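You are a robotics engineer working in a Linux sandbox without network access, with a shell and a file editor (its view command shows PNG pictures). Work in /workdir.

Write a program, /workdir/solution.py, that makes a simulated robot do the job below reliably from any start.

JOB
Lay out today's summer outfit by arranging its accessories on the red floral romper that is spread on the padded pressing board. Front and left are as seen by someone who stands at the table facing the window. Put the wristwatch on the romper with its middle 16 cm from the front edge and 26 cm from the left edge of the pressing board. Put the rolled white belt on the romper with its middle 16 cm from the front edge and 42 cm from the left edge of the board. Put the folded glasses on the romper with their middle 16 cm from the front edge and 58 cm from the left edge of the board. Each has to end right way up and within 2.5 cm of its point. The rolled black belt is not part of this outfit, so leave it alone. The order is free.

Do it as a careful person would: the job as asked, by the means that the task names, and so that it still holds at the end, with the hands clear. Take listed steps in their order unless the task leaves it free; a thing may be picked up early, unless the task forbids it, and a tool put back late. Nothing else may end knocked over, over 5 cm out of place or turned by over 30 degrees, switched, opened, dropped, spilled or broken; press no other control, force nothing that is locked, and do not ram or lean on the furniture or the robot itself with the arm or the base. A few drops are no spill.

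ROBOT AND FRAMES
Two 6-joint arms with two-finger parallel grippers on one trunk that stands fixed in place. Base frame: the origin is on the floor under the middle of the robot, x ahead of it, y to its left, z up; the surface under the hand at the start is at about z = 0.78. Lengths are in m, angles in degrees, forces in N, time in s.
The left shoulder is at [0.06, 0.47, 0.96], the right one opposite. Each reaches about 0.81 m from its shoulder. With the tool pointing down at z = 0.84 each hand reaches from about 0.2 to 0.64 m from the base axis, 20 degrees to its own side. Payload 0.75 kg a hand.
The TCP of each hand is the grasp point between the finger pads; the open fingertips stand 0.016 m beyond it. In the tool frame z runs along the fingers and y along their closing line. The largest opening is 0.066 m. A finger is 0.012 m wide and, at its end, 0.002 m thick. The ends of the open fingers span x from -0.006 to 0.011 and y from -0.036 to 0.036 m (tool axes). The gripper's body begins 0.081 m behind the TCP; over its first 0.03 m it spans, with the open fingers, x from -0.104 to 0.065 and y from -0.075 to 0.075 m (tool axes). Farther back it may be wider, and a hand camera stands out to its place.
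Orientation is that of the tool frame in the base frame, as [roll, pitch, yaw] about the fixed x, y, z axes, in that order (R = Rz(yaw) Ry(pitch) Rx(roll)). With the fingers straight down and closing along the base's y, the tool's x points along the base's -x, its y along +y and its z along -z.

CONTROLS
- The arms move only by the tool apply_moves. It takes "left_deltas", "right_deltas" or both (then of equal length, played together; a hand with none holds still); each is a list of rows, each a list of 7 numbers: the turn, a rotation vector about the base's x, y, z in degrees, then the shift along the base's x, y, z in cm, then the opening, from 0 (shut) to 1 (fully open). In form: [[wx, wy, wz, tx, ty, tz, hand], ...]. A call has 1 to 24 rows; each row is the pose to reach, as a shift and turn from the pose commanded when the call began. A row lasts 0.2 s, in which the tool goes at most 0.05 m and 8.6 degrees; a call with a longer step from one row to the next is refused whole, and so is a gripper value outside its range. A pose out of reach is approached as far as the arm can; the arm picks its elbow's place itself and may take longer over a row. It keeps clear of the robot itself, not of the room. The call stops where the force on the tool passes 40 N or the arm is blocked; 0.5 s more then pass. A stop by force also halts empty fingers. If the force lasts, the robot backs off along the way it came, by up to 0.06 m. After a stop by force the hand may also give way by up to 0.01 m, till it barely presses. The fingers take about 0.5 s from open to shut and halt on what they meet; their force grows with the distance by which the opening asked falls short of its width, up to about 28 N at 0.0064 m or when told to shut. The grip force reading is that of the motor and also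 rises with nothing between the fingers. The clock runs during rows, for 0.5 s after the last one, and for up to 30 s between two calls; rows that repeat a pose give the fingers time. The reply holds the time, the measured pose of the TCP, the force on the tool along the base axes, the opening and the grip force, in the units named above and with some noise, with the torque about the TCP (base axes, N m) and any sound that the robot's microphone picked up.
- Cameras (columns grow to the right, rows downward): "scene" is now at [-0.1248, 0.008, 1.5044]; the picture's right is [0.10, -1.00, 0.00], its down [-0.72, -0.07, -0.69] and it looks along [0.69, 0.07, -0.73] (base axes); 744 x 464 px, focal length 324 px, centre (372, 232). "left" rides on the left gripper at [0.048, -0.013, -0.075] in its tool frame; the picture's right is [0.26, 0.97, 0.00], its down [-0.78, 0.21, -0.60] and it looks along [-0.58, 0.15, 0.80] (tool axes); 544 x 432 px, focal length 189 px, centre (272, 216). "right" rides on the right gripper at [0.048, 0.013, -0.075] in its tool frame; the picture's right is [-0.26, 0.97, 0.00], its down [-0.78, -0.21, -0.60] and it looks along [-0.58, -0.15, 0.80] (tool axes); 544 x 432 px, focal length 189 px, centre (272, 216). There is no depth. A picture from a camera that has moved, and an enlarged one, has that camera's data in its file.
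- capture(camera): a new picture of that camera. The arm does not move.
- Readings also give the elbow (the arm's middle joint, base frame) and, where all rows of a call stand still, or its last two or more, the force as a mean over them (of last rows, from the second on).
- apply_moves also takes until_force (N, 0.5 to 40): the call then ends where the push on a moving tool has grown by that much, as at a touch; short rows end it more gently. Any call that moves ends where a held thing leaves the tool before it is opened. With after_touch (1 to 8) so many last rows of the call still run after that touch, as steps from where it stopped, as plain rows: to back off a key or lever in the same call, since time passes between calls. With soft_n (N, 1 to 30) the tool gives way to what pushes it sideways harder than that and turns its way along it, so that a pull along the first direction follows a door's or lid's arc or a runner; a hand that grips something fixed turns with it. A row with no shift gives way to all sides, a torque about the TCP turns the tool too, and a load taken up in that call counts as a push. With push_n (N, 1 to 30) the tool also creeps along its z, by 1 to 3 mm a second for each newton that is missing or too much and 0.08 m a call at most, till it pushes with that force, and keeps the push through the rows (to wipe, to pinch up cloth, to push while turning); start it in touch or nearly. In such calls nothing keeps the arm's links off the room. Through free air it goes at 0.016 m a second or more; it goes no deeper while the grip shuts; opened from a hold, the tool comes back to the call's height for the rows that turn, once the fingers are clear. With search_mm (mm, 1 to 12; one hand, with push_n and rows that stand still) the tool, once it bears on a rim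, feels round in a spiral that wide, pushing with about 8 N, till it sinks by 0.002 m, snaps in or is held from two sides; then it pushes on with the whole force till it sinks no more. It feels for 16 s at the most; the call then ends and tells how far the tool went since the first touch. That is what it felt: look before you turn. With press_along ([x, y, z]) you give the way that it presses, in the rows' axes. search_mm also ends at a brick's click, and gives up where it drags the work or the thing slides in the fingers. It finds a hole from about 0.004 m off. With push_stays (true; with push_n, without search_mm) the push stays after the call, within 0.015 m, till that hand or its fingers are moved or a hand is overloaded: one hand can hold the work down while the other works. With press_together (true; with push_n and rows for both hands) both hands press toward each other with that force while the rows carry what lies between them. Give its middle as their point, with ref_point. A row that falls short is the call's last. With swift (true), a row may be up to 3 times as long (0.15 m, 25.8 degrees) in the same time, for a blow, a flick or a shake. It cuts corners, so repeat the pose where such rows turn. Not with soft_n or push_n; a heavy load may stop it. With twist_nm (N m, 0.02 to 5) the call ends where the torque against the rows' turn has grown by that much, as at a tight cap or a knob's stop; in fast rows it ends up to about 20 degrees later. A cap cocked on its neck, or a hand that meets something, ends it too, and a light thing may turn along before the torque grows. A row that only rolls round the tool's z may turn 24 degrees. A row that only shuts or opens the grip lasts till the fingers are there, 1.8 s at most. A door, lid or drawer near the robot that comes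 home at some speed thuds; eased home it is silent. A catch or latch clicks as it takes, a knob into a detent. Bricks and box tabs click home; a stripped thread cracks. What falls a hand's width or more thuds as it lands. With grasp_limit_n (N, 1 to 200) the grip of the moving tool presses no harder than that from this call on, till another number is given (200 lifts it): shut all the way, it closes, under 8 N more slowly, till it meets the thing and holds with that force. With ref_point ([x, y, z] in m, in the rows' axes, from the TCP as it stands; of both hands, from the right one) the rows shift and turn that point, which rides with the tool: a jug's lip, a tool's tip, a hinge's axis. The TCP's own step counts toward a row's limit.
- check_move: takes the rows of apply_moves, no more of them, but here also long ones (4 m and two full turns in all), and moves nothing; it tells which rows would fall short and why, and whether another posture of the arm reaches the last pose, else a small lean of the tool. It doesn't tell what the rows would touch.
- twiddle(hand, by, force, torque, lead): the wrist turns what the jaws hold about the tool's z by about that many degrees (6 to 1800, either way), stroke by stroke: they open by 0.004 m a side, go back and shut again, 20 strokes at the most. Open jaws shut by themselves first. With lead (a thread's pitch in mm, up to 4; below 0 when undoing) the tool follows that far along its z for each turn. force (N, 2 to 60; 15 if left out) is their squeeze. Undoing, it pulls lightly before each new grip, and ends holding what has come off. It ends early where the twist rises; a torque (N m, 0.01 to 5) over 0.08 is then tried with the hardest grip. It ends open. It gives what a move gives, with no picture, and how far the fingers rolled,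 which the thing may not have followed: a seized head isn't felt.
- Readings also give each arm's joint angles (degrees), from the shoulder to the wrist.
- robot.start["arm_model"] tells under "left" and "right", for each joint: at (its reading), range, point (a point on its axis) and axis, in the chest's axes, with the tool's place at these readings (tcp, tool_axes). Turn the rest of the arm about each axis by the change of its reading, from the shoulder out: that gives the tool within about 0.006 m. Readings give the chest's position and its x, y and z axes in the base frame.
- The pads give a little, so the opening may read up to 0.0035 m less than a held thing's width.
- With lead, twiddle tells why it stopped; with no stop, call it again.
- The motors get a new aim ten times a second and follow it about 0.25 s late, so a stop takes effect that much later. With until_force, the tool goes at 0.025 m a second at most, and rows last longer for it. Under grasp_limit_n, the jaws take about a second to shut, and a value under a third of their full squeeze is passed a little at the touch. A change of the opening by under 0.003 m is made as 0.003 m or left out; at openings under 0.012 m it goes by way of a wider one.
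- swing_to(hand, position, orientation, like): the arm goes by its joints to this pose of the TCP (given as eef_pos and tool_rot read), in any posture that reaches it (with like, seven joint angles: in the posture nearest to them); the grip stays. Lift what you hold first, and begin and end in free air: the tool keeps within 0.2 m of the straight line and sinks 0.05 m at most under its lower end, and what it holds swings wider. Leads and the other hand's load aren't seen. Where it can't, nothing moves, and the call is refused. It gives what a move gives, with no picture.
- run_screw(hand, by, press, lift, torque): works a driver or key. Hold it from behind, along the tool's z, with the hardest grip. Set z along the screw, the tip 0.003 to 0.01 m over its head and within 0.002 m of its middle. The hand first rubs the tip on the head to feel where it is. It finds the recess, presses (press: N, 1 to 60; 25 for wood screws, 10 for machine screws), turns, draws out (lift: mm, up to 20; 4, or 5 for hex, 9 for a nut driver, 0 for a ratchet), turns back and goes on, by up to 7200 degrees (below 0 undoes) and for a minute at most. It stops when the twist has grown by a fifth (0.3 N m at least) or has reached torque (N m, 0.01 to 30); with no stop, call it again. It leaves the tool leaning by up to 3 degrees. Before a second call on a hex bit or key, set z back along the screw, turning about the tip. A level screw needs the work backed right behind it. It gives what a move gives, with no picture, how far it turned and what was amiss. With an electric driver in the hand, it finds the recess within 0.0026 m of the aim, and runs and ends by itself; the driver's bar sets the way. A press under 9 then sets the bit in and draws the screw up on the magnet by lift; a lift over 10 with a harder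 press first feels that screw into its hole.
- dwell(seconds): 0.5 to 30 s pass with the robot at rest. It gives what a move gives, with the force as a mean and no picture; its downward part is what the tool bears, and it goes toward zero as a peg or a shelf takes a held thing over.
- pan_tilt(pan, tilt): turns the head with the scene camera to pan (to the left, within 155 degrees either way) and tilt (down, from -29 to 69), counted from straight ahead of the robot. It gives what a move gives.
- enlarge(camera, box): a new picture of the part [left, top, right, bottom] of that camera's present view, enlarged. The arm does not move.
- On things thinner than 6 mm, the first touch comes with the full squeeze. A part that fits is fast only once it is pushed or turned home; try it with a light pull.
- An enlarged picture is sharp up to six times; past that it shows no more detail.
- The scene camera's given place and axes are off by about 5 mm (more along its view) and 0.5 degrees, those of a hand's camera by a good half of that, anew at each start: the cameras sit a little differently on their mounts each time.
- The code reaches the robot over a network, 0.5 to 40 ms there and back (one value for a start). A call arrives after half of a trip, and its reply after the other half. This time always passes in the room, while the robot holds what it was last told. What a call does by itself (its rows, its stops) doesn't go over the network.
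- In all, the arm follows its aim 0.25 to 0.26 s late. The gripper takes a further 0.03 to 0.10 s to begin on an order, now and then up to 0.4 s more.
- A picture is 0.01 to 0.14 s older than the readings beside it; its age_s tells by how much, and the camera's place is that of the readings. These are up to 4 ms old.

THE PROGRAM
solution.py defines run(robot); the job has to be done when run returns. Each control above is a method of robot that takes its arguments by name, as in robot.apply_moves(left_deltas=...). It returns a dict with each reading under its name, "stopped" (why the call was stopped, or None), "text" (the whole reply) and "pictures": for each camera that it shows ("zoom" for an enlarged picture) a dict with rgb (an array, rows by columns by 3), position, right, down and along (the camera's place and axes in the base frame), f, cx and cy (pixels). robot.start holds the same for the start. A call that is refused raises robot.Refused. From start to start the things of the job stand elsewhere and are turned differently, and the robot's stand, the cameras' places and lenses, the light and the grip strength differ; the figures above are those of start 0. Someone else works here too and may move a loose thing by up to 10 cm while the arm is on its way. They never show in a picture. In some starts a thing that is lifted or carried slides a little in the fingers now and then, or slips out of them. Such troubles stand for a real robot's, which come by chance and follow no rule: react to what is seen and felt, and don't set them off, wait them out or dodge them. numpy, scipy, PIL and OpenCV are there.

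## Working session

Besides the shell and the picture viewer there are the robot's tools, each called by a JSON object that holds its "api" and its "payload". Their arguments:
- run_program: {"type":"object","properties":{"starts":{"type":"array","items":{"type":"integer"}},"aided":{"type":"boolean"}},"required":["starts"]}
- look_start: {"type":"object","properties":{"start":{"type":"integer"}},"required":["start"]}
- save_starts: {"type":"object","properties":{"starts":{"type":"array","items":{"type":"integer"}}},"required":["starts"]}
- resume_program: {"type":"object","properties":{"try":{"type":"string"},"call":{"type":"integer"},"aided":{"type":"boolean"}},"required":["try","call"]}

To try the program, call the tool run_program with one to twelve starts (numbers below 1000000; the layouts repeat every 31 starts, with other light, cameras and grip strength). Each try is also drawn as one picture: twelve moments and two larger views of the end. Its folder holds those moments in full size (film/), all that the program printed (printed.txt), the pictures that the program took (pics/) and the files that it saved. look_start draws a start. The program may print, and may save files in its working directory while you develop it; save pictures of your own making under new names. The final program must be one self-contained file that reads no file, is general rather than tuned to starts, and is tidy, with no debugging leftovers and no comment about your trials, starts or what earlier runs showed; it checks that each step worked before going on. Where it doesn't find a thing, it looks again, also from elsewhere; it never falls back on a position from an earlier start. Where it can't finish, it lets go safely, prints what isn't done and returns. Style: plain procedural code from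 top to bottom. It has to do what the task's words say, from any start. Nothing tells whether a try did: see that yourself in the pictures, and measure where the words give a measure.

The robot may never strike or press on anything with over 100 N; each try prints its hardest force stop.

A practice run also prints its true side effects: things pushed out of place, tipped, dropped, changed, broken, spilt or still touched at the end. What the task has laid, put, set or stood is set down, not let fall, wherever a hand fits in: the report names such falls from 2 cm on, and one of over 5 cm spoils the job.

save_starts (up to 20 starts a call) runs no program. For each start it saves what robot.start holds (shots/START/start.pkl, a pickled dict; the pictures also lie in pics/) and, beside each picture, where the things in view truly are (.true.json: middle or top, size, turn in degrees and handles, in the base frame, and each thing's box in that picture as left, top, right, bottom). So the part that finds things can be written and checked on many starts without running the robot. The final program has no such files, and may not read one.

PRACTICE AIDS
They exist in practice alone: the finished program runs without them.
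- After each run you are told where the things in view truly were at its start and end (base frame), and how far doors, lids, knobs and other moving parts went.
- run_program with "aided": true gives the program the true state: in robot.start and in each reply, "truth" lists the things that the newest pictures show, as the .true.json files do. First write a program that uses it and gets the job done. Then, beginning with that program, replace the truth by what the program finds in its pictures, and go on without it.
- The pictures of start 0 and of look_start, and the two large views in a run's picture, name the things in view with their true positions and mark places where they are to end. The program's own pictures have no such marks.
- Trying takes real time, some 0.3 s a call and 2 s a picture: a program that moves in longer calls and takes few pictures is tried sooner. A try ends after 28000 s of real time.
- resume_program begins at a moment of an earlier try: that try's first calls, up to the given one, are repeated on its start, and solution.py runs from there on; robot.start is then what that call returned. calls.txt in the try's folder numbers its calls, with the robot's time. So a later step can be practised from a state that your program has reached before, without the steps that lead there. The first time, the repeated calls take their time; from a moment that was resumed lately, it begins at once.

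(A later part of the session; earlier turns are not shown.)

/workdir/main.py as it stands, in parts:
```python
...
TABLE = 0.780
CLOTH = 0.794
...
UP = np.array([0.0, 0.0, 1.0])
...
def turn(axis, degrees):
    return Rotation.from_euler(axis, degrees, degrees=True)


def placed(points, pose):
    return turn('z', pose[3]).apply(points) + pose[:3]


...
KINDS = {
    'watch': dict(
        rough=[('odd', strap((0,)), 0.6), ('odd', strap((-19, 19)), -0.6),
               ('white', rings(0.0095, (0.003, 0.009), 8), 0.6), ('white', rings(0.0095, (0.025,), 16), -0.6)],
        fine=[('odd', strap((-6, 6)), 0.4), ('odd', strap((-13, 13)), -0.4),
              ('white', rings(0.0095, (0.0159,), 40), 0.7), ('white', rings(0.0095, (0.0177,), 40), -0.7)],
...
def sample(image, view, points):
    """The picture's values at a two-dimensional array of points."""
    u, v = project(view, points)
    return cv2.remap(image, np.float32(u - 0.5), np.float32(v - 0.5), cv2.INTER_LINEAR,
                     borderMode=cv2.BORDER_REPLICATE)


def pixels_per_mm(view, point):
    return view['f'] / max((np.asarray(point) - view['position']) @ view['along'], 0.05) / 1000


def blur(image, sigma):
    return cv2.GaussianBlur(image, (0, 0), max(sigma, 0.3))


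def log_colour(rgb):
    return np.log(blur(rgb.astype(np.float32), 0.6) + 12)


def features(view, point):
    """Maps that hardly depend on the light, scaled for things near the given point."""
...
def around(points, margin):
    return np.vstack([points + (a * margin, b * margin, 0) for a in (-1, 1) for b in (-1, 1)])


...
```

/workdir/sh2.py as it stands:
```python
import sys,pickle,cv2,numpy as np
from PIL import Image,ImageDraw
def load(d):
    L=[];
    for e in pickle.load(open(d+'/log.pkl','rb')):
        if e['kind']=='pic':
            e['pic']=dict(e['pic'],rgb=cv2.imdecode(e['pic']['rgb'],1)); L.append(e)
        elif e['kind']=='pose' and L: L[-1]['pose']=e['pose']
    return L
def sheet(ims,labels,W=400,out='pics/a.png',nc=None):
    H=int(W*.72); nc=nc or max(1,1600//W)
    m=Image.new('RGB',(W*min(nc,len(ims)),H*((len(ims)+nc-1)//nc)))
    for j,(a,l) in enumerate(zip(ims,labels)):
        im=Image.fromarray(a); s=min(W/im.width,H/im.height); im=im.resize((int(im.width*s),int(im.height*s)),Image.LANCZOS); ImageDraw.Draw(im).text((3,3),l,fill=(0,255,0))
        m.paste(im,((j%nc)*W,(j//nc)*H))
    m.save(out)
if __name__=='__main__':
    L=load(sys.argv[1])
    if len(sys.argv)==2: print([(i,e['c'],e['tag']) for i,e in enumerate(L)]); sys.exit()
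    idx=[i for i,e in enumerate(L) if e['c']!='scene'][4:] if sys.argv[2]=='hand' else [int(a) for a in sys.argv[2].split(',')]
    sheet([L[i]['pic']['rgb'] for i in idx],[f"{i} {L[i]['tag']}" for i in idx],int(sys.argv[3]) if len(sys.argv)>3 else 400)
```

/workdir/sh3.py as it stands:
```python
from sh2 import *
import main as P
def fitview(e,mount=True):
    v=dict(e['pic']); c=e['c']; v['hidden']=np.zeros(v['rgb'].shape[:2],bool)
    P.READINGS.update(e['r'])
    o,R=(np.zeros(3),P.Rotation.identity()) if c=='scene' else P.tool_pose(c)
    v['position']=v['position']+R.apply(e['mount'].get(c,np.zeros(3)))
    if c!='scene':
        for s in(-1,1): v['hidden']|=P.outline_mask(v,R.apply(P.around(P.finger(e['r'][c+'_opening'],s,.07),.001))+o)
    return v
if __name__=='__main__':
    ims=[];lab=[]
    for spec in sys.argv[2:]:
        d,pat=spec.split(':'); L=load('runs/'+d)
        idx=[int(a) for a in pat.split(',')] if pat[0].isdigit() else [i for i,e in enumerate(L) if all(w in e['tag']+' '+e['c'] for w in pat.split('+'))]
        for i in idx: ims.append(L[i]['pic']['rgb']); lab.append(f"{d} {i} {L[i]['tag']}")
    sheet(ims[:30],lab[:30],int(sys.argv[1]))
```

View /workdir/pics/a.png

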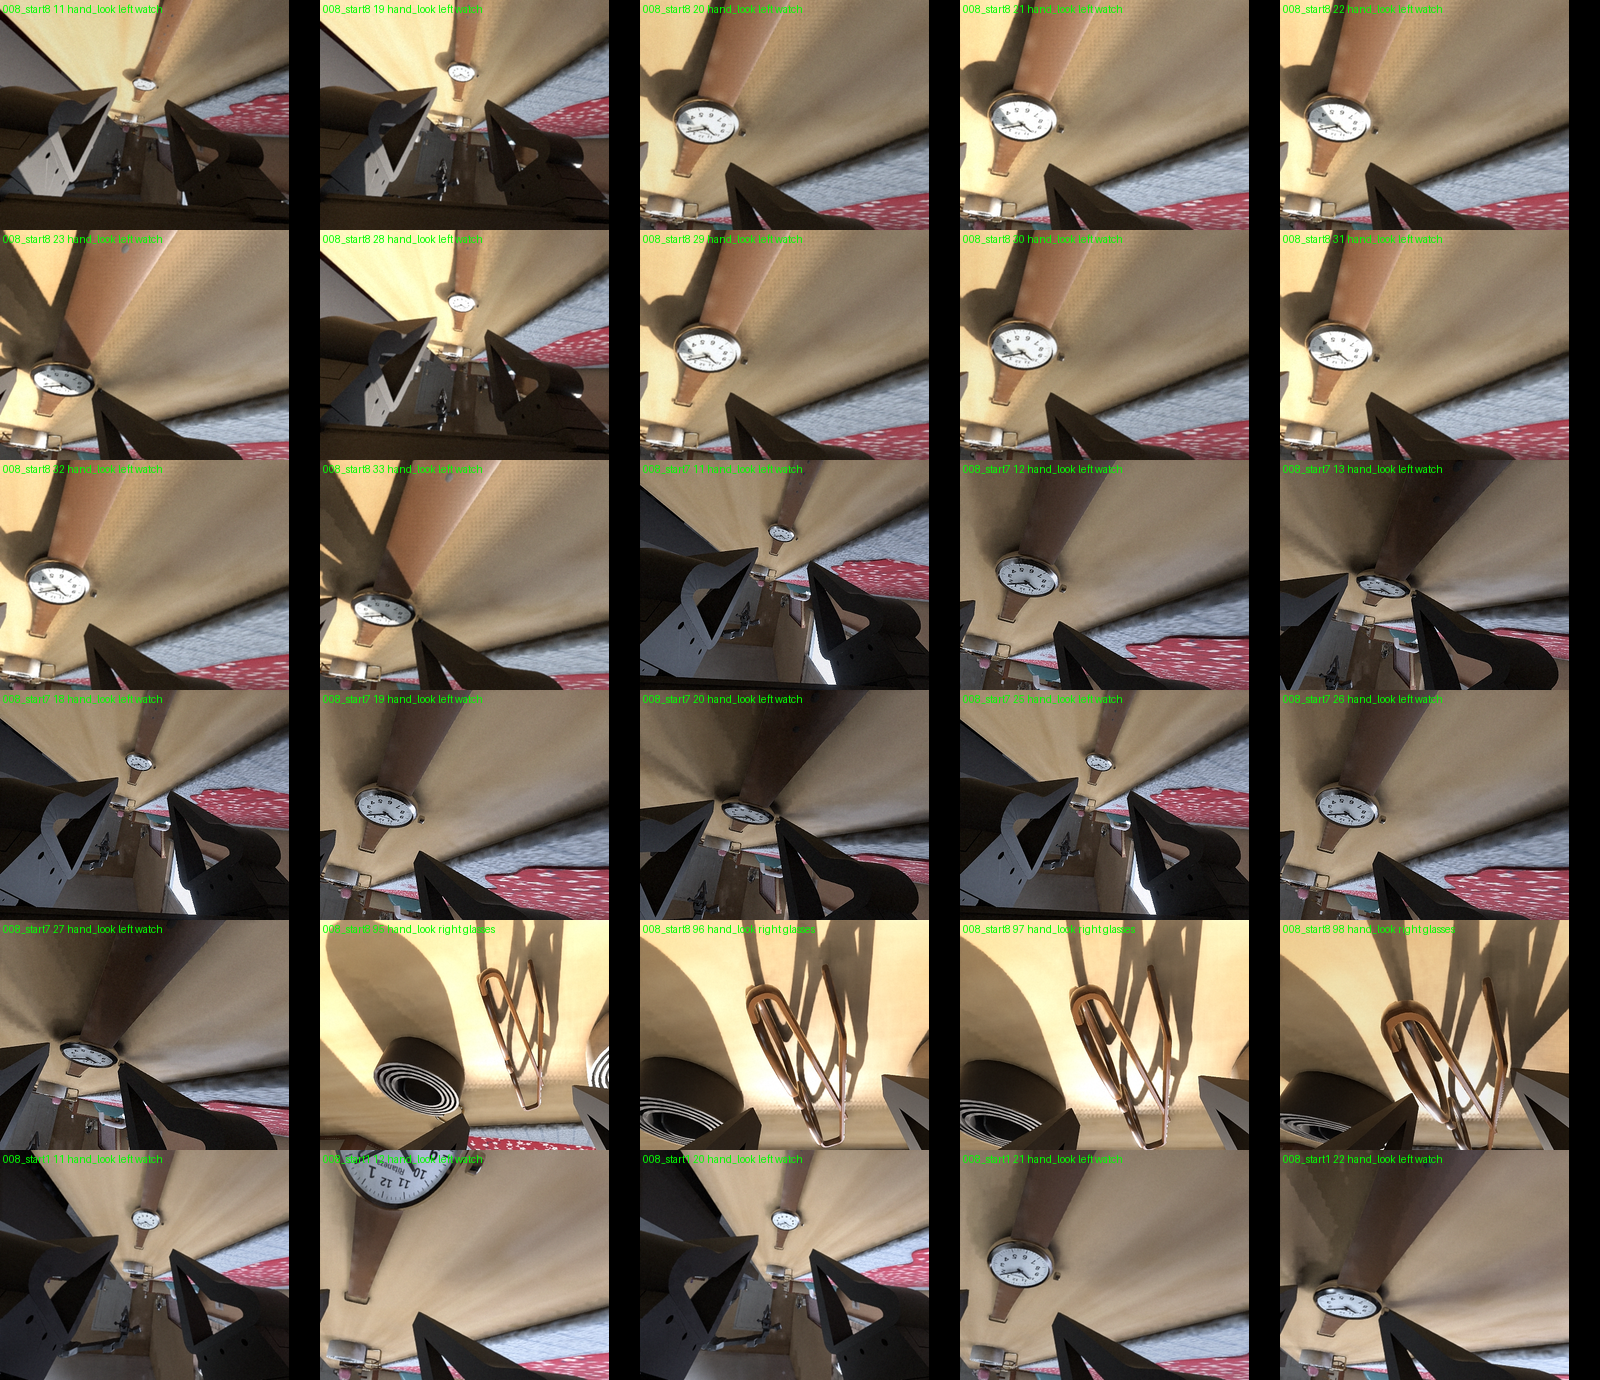

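```bash
cd /workdir && grep -h find_board runs/008*/log.txt | cut -c1-220; cat > t_rect.py <<'E'
from sh3 import *
from main import *
NM={'watch':'wristwatch','belt':'white belt','glasses':'folded glasses','black belt':'rolled belt'}
def from_above(view, points, scale):
    low, high = points.min(0), points.max(0); level=points[:,2].mean()
    step = 0.001 / scale
    xs, ys = [np.arange(high[k], low[k], -step) - step / 2 for k in (0, 1)]
    grid = np.stack(np.meshgrid(xs, ys, [level], indexing='ij'), -1)[:, :, 0]
    hidden = np.float32(view['hidden']); hidden[[0, -1]] = hidden[:, [0, -1]] = 1
    x, y, z = view['position']
    rgb=blur(view['rgb'],0.5*pixels_per_mm(view,grid.mean((0,1)))/scale)
    return dict(rgb=sample(rgb, view, grid), hidden=sample(hidden, view, grid) > 0, position=view['position'],
                right=np.array([0, -1., 0]), down=np.array([-1., 0, 0]), along=-UP, f=(z - level) / step, cx=(high[1] - y) / step, cy=(high[0] - x) / step)
def tpose(e,n):
    t=e['alltruth'][NM[n]]; z=CLOTH if t['foot_top_z'][0]>.787 else TABLE
    return np.r_[np.r_[t['centre'][:2],z]-turn('z',t['yaw']).apply(KINDS[n]['middle']),t['yaw']]
if __name__=='__main__':
  ims=[];lab=[]
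  for d,tag,n,k in(('008_start8','hand_look right glasses','glasses',1),('008_start8','examine glasses','glasses',0),('008_start8','after glasses','glasses',0),('008_start8','examine glasses','glasses',-1),('008_start7','after glasses','glasses',0),('008_start1','examine glasses','glasses',-1),('008_start7','hand_look right glasses','glasses',1),('008_start8','hand_look left watch','watch',2),('008_start1','after watch','watch',0)):
    e=[e for e in load('runs/'+d) if e['tag']==tag][k]; p=tpose(e,n)
    v=from_above(fitview(e),around(placed(KINDS[n]['heart'],p)[None],.09),2)
    c=log_colour(v['rgb']); M=features(v,p[:3])
    g=lambda a,lo,hi:np.dstack([np.uint8(np.clip((a-lo)/(hi-lo),0,1)*255)]*3)
    ims.append(np.hstack([v['rgb'],g(M['odd'],0,1),g(c[...,0]-c[...,1],0,.8),g(c[...,1]-c[...,2],-.3,.9)]))
  ims=[cv2.resize(a,(800,200),interpolation=cv2.INTER_AREA) for a in ims]+[np.zeros((200,800,3),np.uint8)]
  Image.fromarray(np.hstack([np.vstack(ims[:5]),np.vstack(ims[5:10])])).save('pics/a.png')
E
python t_rect.py
```

```text
find_board: [ 0.4653 -0.0682  0.78   -0.209 ] {'left': array([-0.0004,  0.0005, -0.0008]), 'right': array([-0.0015, -0.0011,  0.0018]), 'scene': array([ 0.0043, -0.0003, -0.0055])}
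find_board: [ 0.4705 -0.1139  0.78    0.0195] {'left': array([ 0.0035,  0.0006, -0.0042]), 'right': array([ 0.0014, -0.0014, -0.0015]), 'scene': array([ 0.0018, -0.0001, -0.0024])}
find_board: [ 0.4684 -0.0765  0.78   -0.3702] {'left': array([0.0002, 0.0006, 0.0038]), 'right': array([-0.0003, -0.0045,  0.0046]), 'scene': array([ 0.0019, -0.0001, -0.0025])}
find_board: [ 0.457  -0.0701  0.78   -0.8267] {'left': array([-0.0022, -0.0001, -0.0021]), 'right': array([ 0.0006, -0.0012, -0.0043]), 'scene': array([-0.0014,  0.0001,  0.0017])}
numpy/_core/fromnumeric.py:3860: RuntimeWarning: Mean of empty slice.
  return _methods._mean(a, axis=axis, dtype=dtype,
numpy/_core/_methods.py:136: RuntimeWarning: invalid value encountered in divide
  ret = um.true_divide(
/workdir/main.py:190: RuntimeWarning: invalid value encountered in cast
  small = cv2.resize(np.uint8(filled), None, fx=min(1, 1 / mm), fy=min(1, 1 / mm), interpolation=cv2.INTER_AREA)
```

View /workdir/pics/a.png

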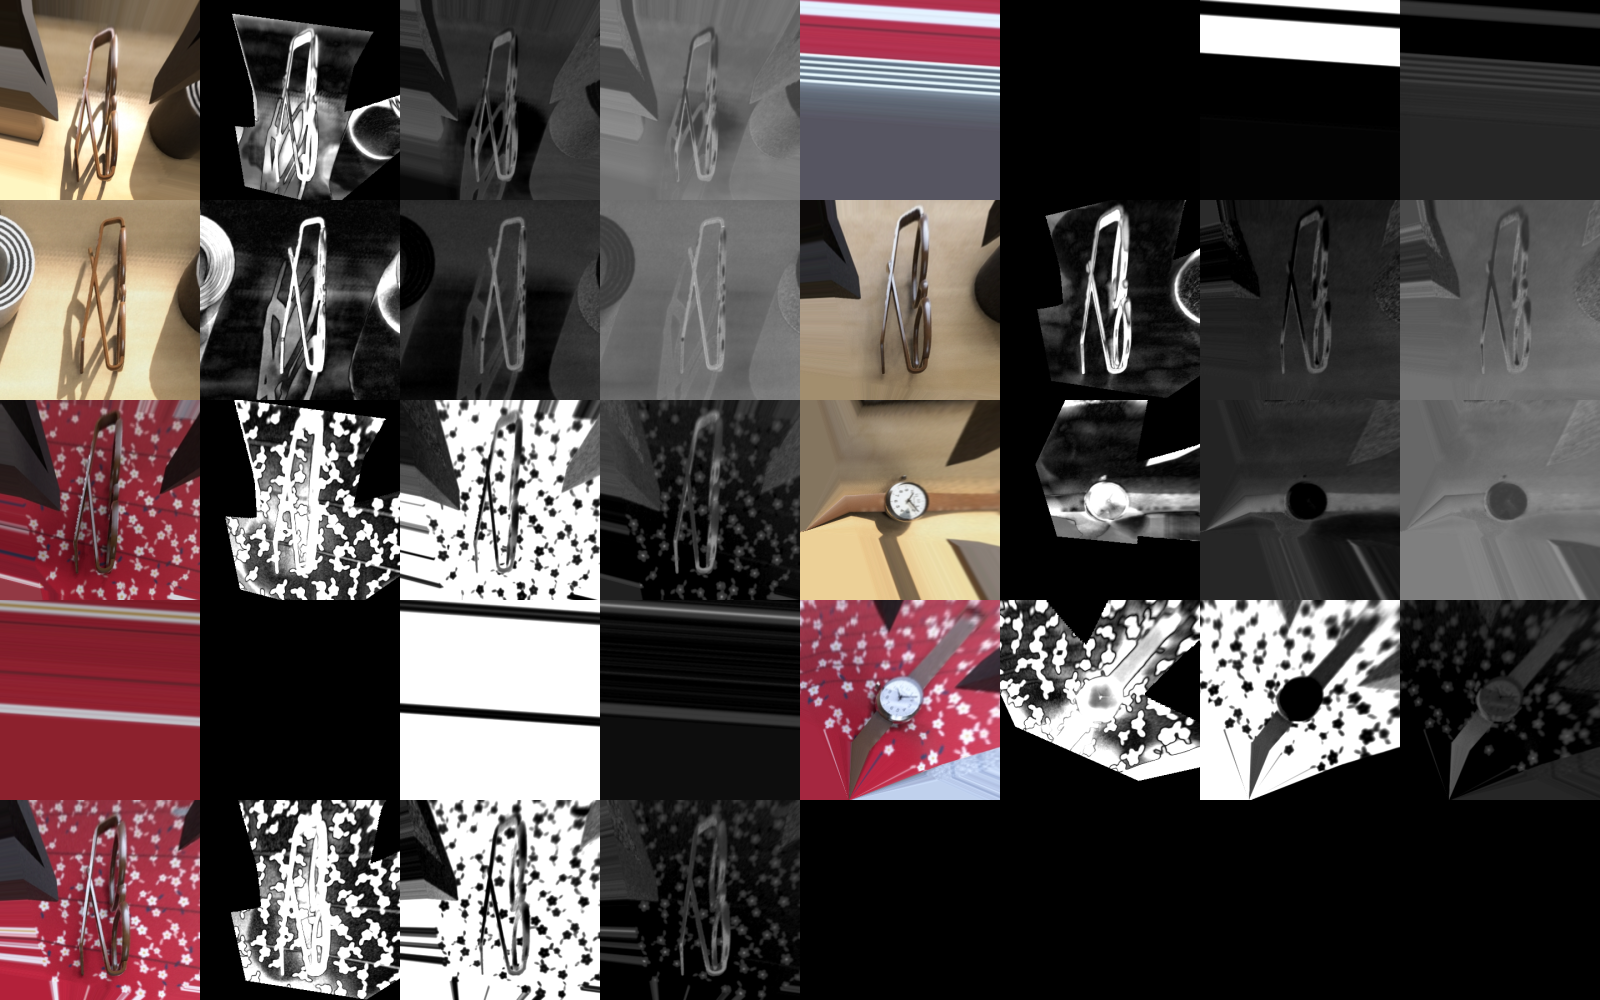

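```bash
cd /workdir && wc -l *.py && sed -n 1,420p main.py
```

```text
    84 devtail.py
    17 dump.py
     8 ed.py
    25 geo.py
    48 gfit.py
    43 gfit2.py
    27 kin.py
    49 lib_aided.py
   696 main.py
    79 old_collect.py
   183 old_vision.py
   183 p_vision.py
    21 sh2.py
    17 sh3.py
    13 sheet.py
   780 solution.py
    19 t_board.py
    37 t_fing.py
    18 t_fing2.py
    18 t_fing3.py
    22 t_fing4.py
    35 t_fit.py
    11 t_ortho.py
    26 t_rect.py
    16 t_scan.py
    11 t_white.py
    36 tri.py
  2522 total
"""Lay the wristwatch, the white belt and the glasses out on the romper.

Lengths are in metres and angles in degrees.  The pose of a thing is (x, y, z, yaw): its place,
the height of the surface that it lies on and its turn about the vertical.
"""
import cv2
import numpy as np
from scipy.spatial import cKDTree
from scipy.spatial.transform import Rotation

FROM_FRONT = 0.16
FROM_LEFT = {'watch': 0.26, 'belt': 0.42, 'glasses': 0.58}
NEAR_ENOUGH = 0.05
MOST_TRIES = 3

TABLE = 0.780
CLOTH = 0.794
BOARD_SIZE = (0.60, 0.84)
UP = np.array([0.0, 0.0, 1.0])
SHOULDER = {'left': np.array([0.06, 0.47, 0.96]), 'right': np.array([0.06, -0.47, 0.96])}
FULLY_OPEN = 0.066

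READINGS = {}                                            # the robot's latest reply
JAWS = {'left': FULLY_OPEN, 'right': FULLY_OPEN}         # the openings asked for
CAMERAS = {}                                             # each camera's data on its mount
MOUNT_ERROR = {}                                         # how far it truly sits from there


# ---------------------------------------------------------------- shapes

def turn(axis, degrees):
    return Rotation.from_euler(axis, degrees, degrees=True)


def placed(points, pose):
    return turn('z', pose[3]).apply(points) + pose[:3]


def path(corners, spacing=0.003):
    """Evenly spaced points along a line through corners that are given in millimetres."""
    corners = np.array(corners, float) / 1000
    length = np.r_[0, np.cumsum(np.linalg.norm(np.diff(corners, axis=0), axis=1))]
    at = np.linspace(0, length[-1], int(length[-1] / spacing) + 2)
    return np.stack([np.interp(at, length, corners[:, k]) for k in range(3)], -1)


def arc(height, radius, angles):
    """Level points round the vertical axis; the radius may change from point to point."""
    a = np.radians(angles)
    return np.stack([radius * np.cos(a), radius * np.sin(a), height + 0 * a], -1)


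def rings(height, radii, count):
    return np.vstack([arc(height, radius, np.arange(count) * 360 / count) for radius in radii])


def spiral(first, last, count, outward=0.0):
    """Points on the upper edge of a rolled belt, by the angle from its buckle end."""
    angles = np.linspace(first, last, count)
    return arc(0.038, 0.0436 - 0.0052 * angles / 360 + outward, -angles)


def strap(across):
    return np.vstack([path([(26 * s, y, 4), (104 * s, y, 2)], 0.008) for s in (-1, 1) for y in across])


def lens_rim(side):
    a = np.linspace(0, 2 * np.pi, 25)
    u, v = [np.sign(w) * np.abs(w) ** 0.8 for w in (np.cos(a), np.sin(a))]
    return path(np.stack([33.3 * side + 26 * u, -13 + 7.3 * v, 20 + 18 * v], -1), 0.005)


def board_edges(grow):
    """The board's front and side edges, from the middle of its front, moved out by some mm."""
    half = BOARD_SIZE[1] * 500
    return np.vstack([path([(2 - grow, 20 - half, 1), (2 - grow, half - 20, 1)], 0.02)]
                     + [path([(20, s * (half + grow), 9), (260, s * (half + grow), 9)], 0.006) for s in (-1, 1)])


def finger_edges(grow):
    """The outline of the open fingertips in the tool frame, moved out by some mm."""
    return np.vstack([path([(-3.4 - grow, 33 * s, -5), (-0.6 - grow, 33 * s, 14.2 + grow),
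                            (9.5 + grow, 33 * s, 14.2 + grow), (14 + grow, 40.5 * s, -5)], 0.001) for s in (-1, 1)])


def finger(opening, side, length=0.097):
    """Points on the end of one finger, in the tool frame."""
    return np.array([(x, side * min(opening / 2 + thick, 0.075), 0.016 - back)
                     for back in np.arange(0, length, 0.006) for thick in (0, 0.002 + 0.42 * back)
                     for x in np.linspace(-0.003 - 0.17 * back, 0.011 + 0.3 * back, 4)])


def hand_body(opening):
    """Points on the fingers and on the gripper's body, in the tool frame."""
    body = [(x, y, z) for x in np.linspace(-0.104, 0.065, 9) for y in np.linspace(-0.075, 0.075, 9) for z in (-0.081, -0.111)]
    return np.vstack([finger(opening, -1), finger(opening, 1), body])


BUCKLE = path([(46.6, -11.5, 36), (75.6, 3, 36), (78.6, 3, 30), (78.6, 3, 4)])
FRAME = np.vstack([
    lens_rim(1), lens_rim(-1), path([(-8, -8.5, 31), (8, -8.5, 31)]),
    path([(61, -7.5, 32.5), (67, -4.5, 30), (65, 8, 25.5), (-35, 21, 18.5), (-56, 16, 2.5)]),
    path([(-61, -7.5, 32.5), (-67, -4.5, 31), (-65, 2.5, 29), (39, 14, 18.5), (57, 9.5, 2.5)])])

# For each kind of thing:
#   rough, fine  how it looks: rows of (feature map, points on the thing, weight)
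#   least, sure  the fine match at which it may be there, and at which it surely is
#   yaws, flips  the turns to search, and further turns that look much alike
#   heart        the point that pictures fix best
#   middle       the middle of its outline
#   body         points on its outside
#   straddle     how far the fingers go in past its top, with some room to spare
#   width, force what the jaws read when they hold it, and how hard they may
KINDS = {
    'watch': dict(
        rough=[('odd', strap((0,)), 0.6), ('odd', strap((-19, 19)), -0.6),
               ('white', rings(0.0095, (0.003, 0.009), 8), 0.6), ('white', rings(0.0095, (0.025,), 16), -0.6)],
        fine=[('odd', strap((-6, 6)), 0.4), ('odd', strap((-13, 13)), -0.4),
              ('white', rings(0.0095, (0.0159,), 40), 0.7), ('white', rings(0.0095, (0.0177,), 40), -0.7)],
        least=0.45, sure=0.6, yaws=range(0, 180, 4), flips=(0,), heart=(0, 0, 0.0095), middle=(0, 0, 0),
        body=np.vstack([rings(0.01, (0.02,), 20), path([(-117, -10, 3), (117, -10, 3), (117, 10, 3), (-117, 10, 3)], 0.006)]),
        straddle=0.025, width=(0.031, 0.044), force=20),
    'belt': dict(
        rough=[('stripes', rings(0.038, (0.027, 0.036), 14), 0.5), ('stripes', rings(0.038, (0.012, 0.051), 14), -0.5),
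               ('grey', rings(0.038, (0.027, 0.036), 14), 0.5), ('grey', rings(0.038, (0.056,), 14), -0.5)],
        fine=[('white', spiral(5, 1530, 150), 1.0), ('white', spiral(5, 1170, 110, -0.0026), -0.8),
              ('white', spiral(5, 355, 30, 0.0026), -0.2), ('wire', BUCKLE, 0.3)],
        least=0.45, sure=0.6, yaws=(0,), flips=range(0, 360, 30), heart=(0, 0, 0.038), middle=(0.0196, -0.001, 0),
        body=np.vstack([BUCKLE, rings(0.038, (0.02, 0.032), 20)] + [rings(z, (0.044,), 48) for z in (0.008, 0.018, 0.028, 0.038)]),
        straddle=0.032, width=(0.016, 0.034), force=200),
    'glasses': dict(
        rough=[('wire', FRAME[::2], 1.0)], fine=[('wire', FRAME, 1.0)],
        least=0.22, sure=0.33, yaws=range(0, 360, 6), flips=(0, 180), heart=(0, 0, 0.022), middle=(0, 0, 0),
        body=FRAME, straddle=0.05, width=(0.028, 0.050), force=14)}
KINDS['black belt'] = KINDS['belt']


def surface_at(board, point):
    x, y, _ = turn('z', -board[3]).apply(np.r_[point[:2] - board[:2], 0])
    return CLOTH if 0 < x < BOARD_SIZE[0] and abs(y) < BOARD_SIZE[1] / 2 else TABLE


def goal_point(board, name):
    return placed((FROM_FRONT, BOARD_SIZE[1] / 2 - FROM_LEFT[name], CLOTH - TABLE), board)


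def goal_pose(board, name, yaw):
    return np.r_[goal_point(board, name) - turn('z', yaw).apply(KINDS[name]['middle']), yaw]


def miss(board, name, pose):
    return np.linalg.norm((placed(KINDS[name]['middle'], pose) - goal_point(board, name))[:2])


# ---------------------------------------------------------------- matching shapes to pictures

def project(view, points):
    """Pixel columns and rows of points."""
    ray = np.asarray(points) - view['position']
    depth = np.maximum(ray @ view['along'], 1e-3)
    return (view['cx'] + view['f'] * (ray @ view['right']) / depth,
            view['cy'] + view['f'] * (ray @ view['down']) / depth)


def sample(image, view, points):
    """The picture's values at a two-dimensional array of points."""
    u, v = project(view, points)
    return cv2.remap(image, np.float32(u - 0.5), np.float32(v - 0.5), cv2.INTER_LINEAR,
                     borderMode=cv2.BORDER_REPLICATE)


def pixels_per_mm(view, point):
    return view['f'] / max((np.asarray(point) - view['position']) @ view['along'], 0.05) / 1000


def blur(image, sigma):
    return cv2.GaussianBlur(image, (0, 0), max(sigma, 0.3))


def log_colour(rgb):
    return np.log(blur(rgb.astype(np.float32), 0.6) + 12)


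def features(view, point):
    """Maps that hardly depend on the light, scaled for things near the given point."""
    mm = pixels_per_mm(view, point)
    colour = log_colour(view['rgb'])
    white = colour.min(2)
    filled = np.where(view['hidden'][..., None], np.median(view['rgb'][~view['hidden']], axis=0), view['rgb'])
    small = cv2.resize(np.uint8(filled), None, fx=min(1, 1 / mm), fy=min(1, 1 / mm), interpolation=cv2.INTER_AREA)
    ground = cv2.resize(cv2.medianBlur(small, 2 * int(26 * min(1, mm)) + 1), white.shape[::-1])
    change = colour - log_colour(ground)
    light = change.mean(2)
    tint = np.linalg.norm(change - light[..., None], axis=2)
    odd = np.minimum(np.hypot(1.1 * light, 4 * tint), 1) * ~view['hidden']
    ripple = np.sqrt(blur((white - blur(white, 1.5 * mm)) ** 2, 1.5 * mm))
    return {'white': white, 'bright': colour.max(2), 'odd': odd, 'wire': odd - blur(odd, 6 * mm),
            'stripes': np.minimum(ripple / 0.15, 1), 'grey': np.exp(white - colour.max(2))}


def scan(view, maps, terms, low, high, surface, yaws, count=1, step=0.003):
    """The best few (match, pose) of a shape that lies on a level surface between two corners."""
    pad = int(max(np.linalg.norm(points, axis=1).max() for _, points, _ in terms) / step) + 2
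    xs, ys = [np.arange(low[k] - pad * step, high[k] + pad * step, step) for k in (0, 1)]
    grid = np.stack(np.meshgrid(xs, ys, [surface], indexing='ij'), -1)[:, :, 0]
    rows, columns = len(xs) - 2 * pad, len(ys) - 2 * pad
    sigma = 670 * step * pixels_per_mm(view, grid.mean((0, 1)))
    soft = {name: blur(maps[name], sigma) for name in {term[0] for term in terms}}
    layers = {}
    match = np.zeros((len(yaws), rows, columns), np.float32)
    for k, yaw in enumerate(yaws):
        for name, points, weight in terms:
            for i, j, level in np.rint(turn('z', yaw).apply(points) / step).astype(int):
                if (name, level) not in layers:
                    layers[name, level] = sample(soft[name], view, grid + level * step * UP)
                match[k] += weight / len(points) * layers[name, level][pad + i:, pad + j:][:rows, :columns]
    found, best, gap = [], match.max(0), int(0.03 / step)
    for _ in range(count):
        i, j = np.unravel_index(best.argmax(), best.shape)
        found.append((float(best[i, j]), np.array([xs[pad + i], ys[pad + j], surface, yaws[match[:, i, j].argmax()]])))
        best[max(i - gap, 0):i + gap, max(j - gap, 0):j + gap] = -9
    return found


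def fit(view, maps, stages, pose, pivot, spread):
    """Shift and turn a shape till it best matches the maps; gives (match, pose).

    A stage is (terms, blur in mm, rounds).  `spread` tells how far the shape is expected to
    shift sideways and along the line of sight, to tilt and to turn about its pivot.
    """
    rng = np.random.default_rng(0)
    pivot = placed(pivot, pose)
    mm = pixels_per_mm(view, pivot)
    sight = (pivot - view['position']) / np.linalg.norm(pivot - view['position'])
    directions = np.array([(1, 0, 0), (0, 1, 0), sight])
    spread = np.array(spread, float)[[0, 0, 1, 2, 2, 3]]
    mean, cov = np.zeros(6), np.eye(6)
    for terms, sigma, rounds in stages:
        soft = {name: blur(maps[name], sigma * mm) for name in {term[0] for term in terms}}
        arms = [placed(points, pose) - pivot for _, points, _ in terms]
        cov = 2 * cov + 0.01 * np.eye(6)
        for _ in range(rounds):
            trial = rng.multivariate_normal(mean, cov, 400)
            trial[0] = mean
            shifts, turns = (trial * spread)[:, :3] @ directions, (trial * spread)[:, 3:]
            axes = Rotation.from_rotvec(turns, degrees=True).as_matrix().transpose(0, 2, 1)
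            match = sum(weight * sample(soft[name], view, arm @ axes + pivot + shifts[:, None]).mean(1)
                        for (name, _, weight), arm in zip(terms, arms))
            best = np.argsort(0.002 * (trial ** 2).sum(1) - match)[:40]
            cov = 0.3 * cov + 0.7 * (trial[best] - mean).T @ (trial[best] - mean) / len(best)
            mean = trial[best].mean(0)
    return float(match[best[0]]), pose + np.r_[shifts[best[0]], turns[best[0], 2]]


def in_sight(view, terms, pose):
    """The terms without the points that lie behind the fingers or outside the picture."""
    hidden = np.float32(view['hidden'])
    hidden[[0, -1]] = hidden[:, [0, -1]] = 1
    shown = [sample(hidden, view, placed(points, pose)[None])[0] < 0.5 for _, points, _ in terms]
    return [(name, points[keep] if keep.sum() > 3 else points, weight) for (name, points, weight), keep in zip(terms, shown)]


def fit_thing(view, maps, kind, pose, spread):
    rough, fine = in_sight(view, kind['rough'], pose), in_sight(view, kind['fine'], pose)
    return fit(view, maps, [(rough, 2.5, 5), (rough + fine, 1.0, 6), (fine, 0.4, 8)], pose, kind['heart'], spread)


def outline_terms(name, edges, grow):
    return [(name, edges(grow), 1.0), (name, edges(-grow), -1.0)]


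def best_of(matches):
    return max(matches, key=lambda found: found[0])


# ---------------------------------------------------------------- moving a hand

def attitude(heading, lean, side=0):
    """The tool pointing down, its fingertips leaning toward the heading and to the left of it."""
    return turn('z', heading) * turn('x', side) * turn('y', 180 - lean)


def tool_pose(hand):
    return np.array(READINGS[hand + '_eef_pos']), turn('xyz', READINGS[hand + '_tool_rot'])


def rows_to(hand, position, rotation, shares):
    """Rows that cover the given shares of the way from the measured pose to another one."""
    here, facing = tool_pose(hand)
    way = np.r_[(rotation * facing.inv()).as_rotvec(degrees=True), (position - here) * 100]
    return [(way * share).tolist() + [JAWS[hand] / FULLY_OPEN] for share in shares]


def move(robot, hand, position, rotation, pace=0.03, tries=1, within=0.002):
    """Go straight to a pose, making up for the joints' friction in further tries; False if stopped."""
    for _ in range(tries):
        here, facing = tool_pose(hand)
        angle = np.degrees((rotation * facing.inv()).magnitude())
        count = int(min(max(np.linalg.norm(position - here) / pace, angle / 6), 23)) + 1
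        rows = rows_to(hand, position, rotation, np.arange(1, count + 1) / count)
        READINGS.update(robot.apply_moves(**{hand + '_deltas': rows}))
        if READINGS['stopped']:
            return False
        if np.linalg.norm(position - tool_pose(hand)[0]) < within:
            break
    return True


def creep(robot, hand, position, rotation, way, step=0.005, firm=0.0):
    """Go to a pose in short steps along a line; False if the hand comes to rest on something.

    Friction holds the arm still for some steps at first.  Within `firm` of the end a touch is
    expected, and the hand gives in sooner.
    """
    left = (position - tool_pose(hand)[0]) @ way
    under_way, stalls = False, 0
    while left > 0.001:
        ahead = min(step, left + 0.001)
        if not move(robot, hand, position - way * (left - ahead), rotation):
            return False
        before, left = left, (position - tool_pose(hand)[0]) @ way
        under_way = under_way or before - left > 0.6 * ahead
        stalls = stalls + 1 if before - left < 0.4 * ahead else 0
        if stalls >= (7 if not under_way else 2 if left < firm else 3):
            return False
    return True


def ease_off(robot, hand):
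    """Take the push off what the hand rests on; the joints' friction keeps it about where it is."""
    here, facing = tool_pose(hand)
    move(robot, hand, here + 0.012 * UP, facing)


def set_jaws(robot, hand, opening, force=200):
    JAWS[hand] = opening
    rows = [[0, 0, 0, 0, 0, 0, opening / FULLY_OPEN]] * 2
    READINGS.update(robot.apply_moves(**{hand + '_deltas': rows}, grasp_limit_n=force))


def holds(hand, name):
    least, most = KINDS[name]['width']
    return least < READINGS[hand + '_opening'] < most


def park(robot, hand):
    """Go up, then beside the work and out of the scene camera's way."""
    here, facing = tool_pose(hand)
    if here[2] < 0.91:
        inward = 0.1 * (SHOULDER[hand] - here) * (1, 1, 0)
        move(robot, hand, np.r_[(here + inward)[:2], 0.94], facing, tries=2, within=0.03)
    move(robot, hand, SHOULDER[hand] + (0.24, 0, 0.06), attitude(0, 0), pace=0.04, tries=2, within=0.03)


# ---------------------------------------------------------------- looking

def carried(view, position, rotation):
    """A camera's data in the frame in which its present frame has the given pose."""
    axes = {key: rotation.apply(view[key]) for key in ('right', 'down', 'along')}
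    return dict(view, position=rotation.apply(view['position']) + position, **axes)


def in_tool_frame(view, hand):
    here, facing = tool_pose(hand)
    return carried(view, -facing.inv().apply(here), facing.inv())


def outline_mask(view, points):
    corners = np.stack(project(view, points), -1).clip(-1e4, 1e4)
    mask = np.zeros(view['rgb'].shape[:2], np.uint8)
    return cv2.fillConvexPoly(mask, cv2.convexHull(np.int32(corners)), 1) > 0


def picture(robot, camera, points):
    """An enlarged picture of the part of the camera's view that holds the points."""
    origin, rotation = (np.zeros(3), Rotation.identity()) if camera == 'scene' else tool_pose(camera)
    u, v = project(carried(CAMERAS[camera], origin, rotation), points)
    height, width = CAMERAS[camera]['rgb'].shape[:2]
    left, top = int(np.clip(u.min(), 0, width - 40)), int(np.clip(v.min(), 0, height - 40))
    box = [left, top, int(np.clip(u.max(), left + 40, width)), int(np.clip(v.max(), top + 40, height))]
    view = dict(robot.enlarge(camera=camera, box=box)['pictures']['zoom'])
    view['position'] = view['position'] + rotation.apply(MOUNT_ERROR.get(camera, np.zeros(3)))
    view['hidden'] = np.zeros(view['rgb'].shape[:2], bool)
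    if camera != 'scene':
        for side in (-1, 1):
            points = around(finger(READINGS[camera + '_opening'], side, 0.07), 0.001)
            view['hidden'] |= outline_mask(view, rotation.apply(points) + origin)
    return view


def around(points, margin):
    return np.vstack([points + (a * margin, b * margin, 0) for a in (-1, 1) for b in (-1, 1)])


def calibrate_hand(robot, hand):
    """Park the hand and find where its camera sits, from where it shows the fingertips."""
    CAMERAS[hand] = in_tool_frame(robot.start['pictures'][hand], hand)
    views = []
    for _ in range(2):
        here, facing = tool_pose(hand)
        views.append(in_tool_frame(picture(robot, hand, facing.apply(around(finger_edges(8), 0.008)) + here), hand))
        if len(views) == 1:
            park(robot, hand)
    maps = [{'bright': log_colour(view['rgb']).max(2)} for view in views]
    stages = [(outline_terms('bright', finger_edges, grow), sigma, 6) for grow, sigma in ((3, 2.5), (2, 1), (1, 0.3))]
    match, pose = best_of(fit(view, bright, stages, np.r_[depth * view['along'], 0], (0, 0, 0), (0.002, 0.003, 0, 0))
                          for view, bright in zip(views, maps) for depth in (-0.005, 0, 0.005))
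    if match > 0.3:
        MOUNT_ERROR[hand] = -pose[:3]


def find_board(robot, pan, tilt):
    """The pose of the middle of the board's front edge, or None.  Its width also ranges the camera."""
    READINGS.update(robot.pan_tilt(pan=pan, tilt=tilt))
    view = CAMERAS['scene'] = robot.capture(camera='scene')['pictures']['scene']
    colour = log_colour(view['rgb'])
    maps = {'warm': np.tanh(2 * (colour[..., 1] - colour[..., 2]))}
    _, pose = scan(view, maps, outline_terms('warm', board_edges, 12), (0.25, -0.35), (0.7, 0.3), TABLE,
                   range(-20, 21, 2), step=0.006)[0]
    stages = [(outline_terms('warm', board_edges, grow), sigma, 8) for grow, sigma in ((8, 4), (3, 1))]
```

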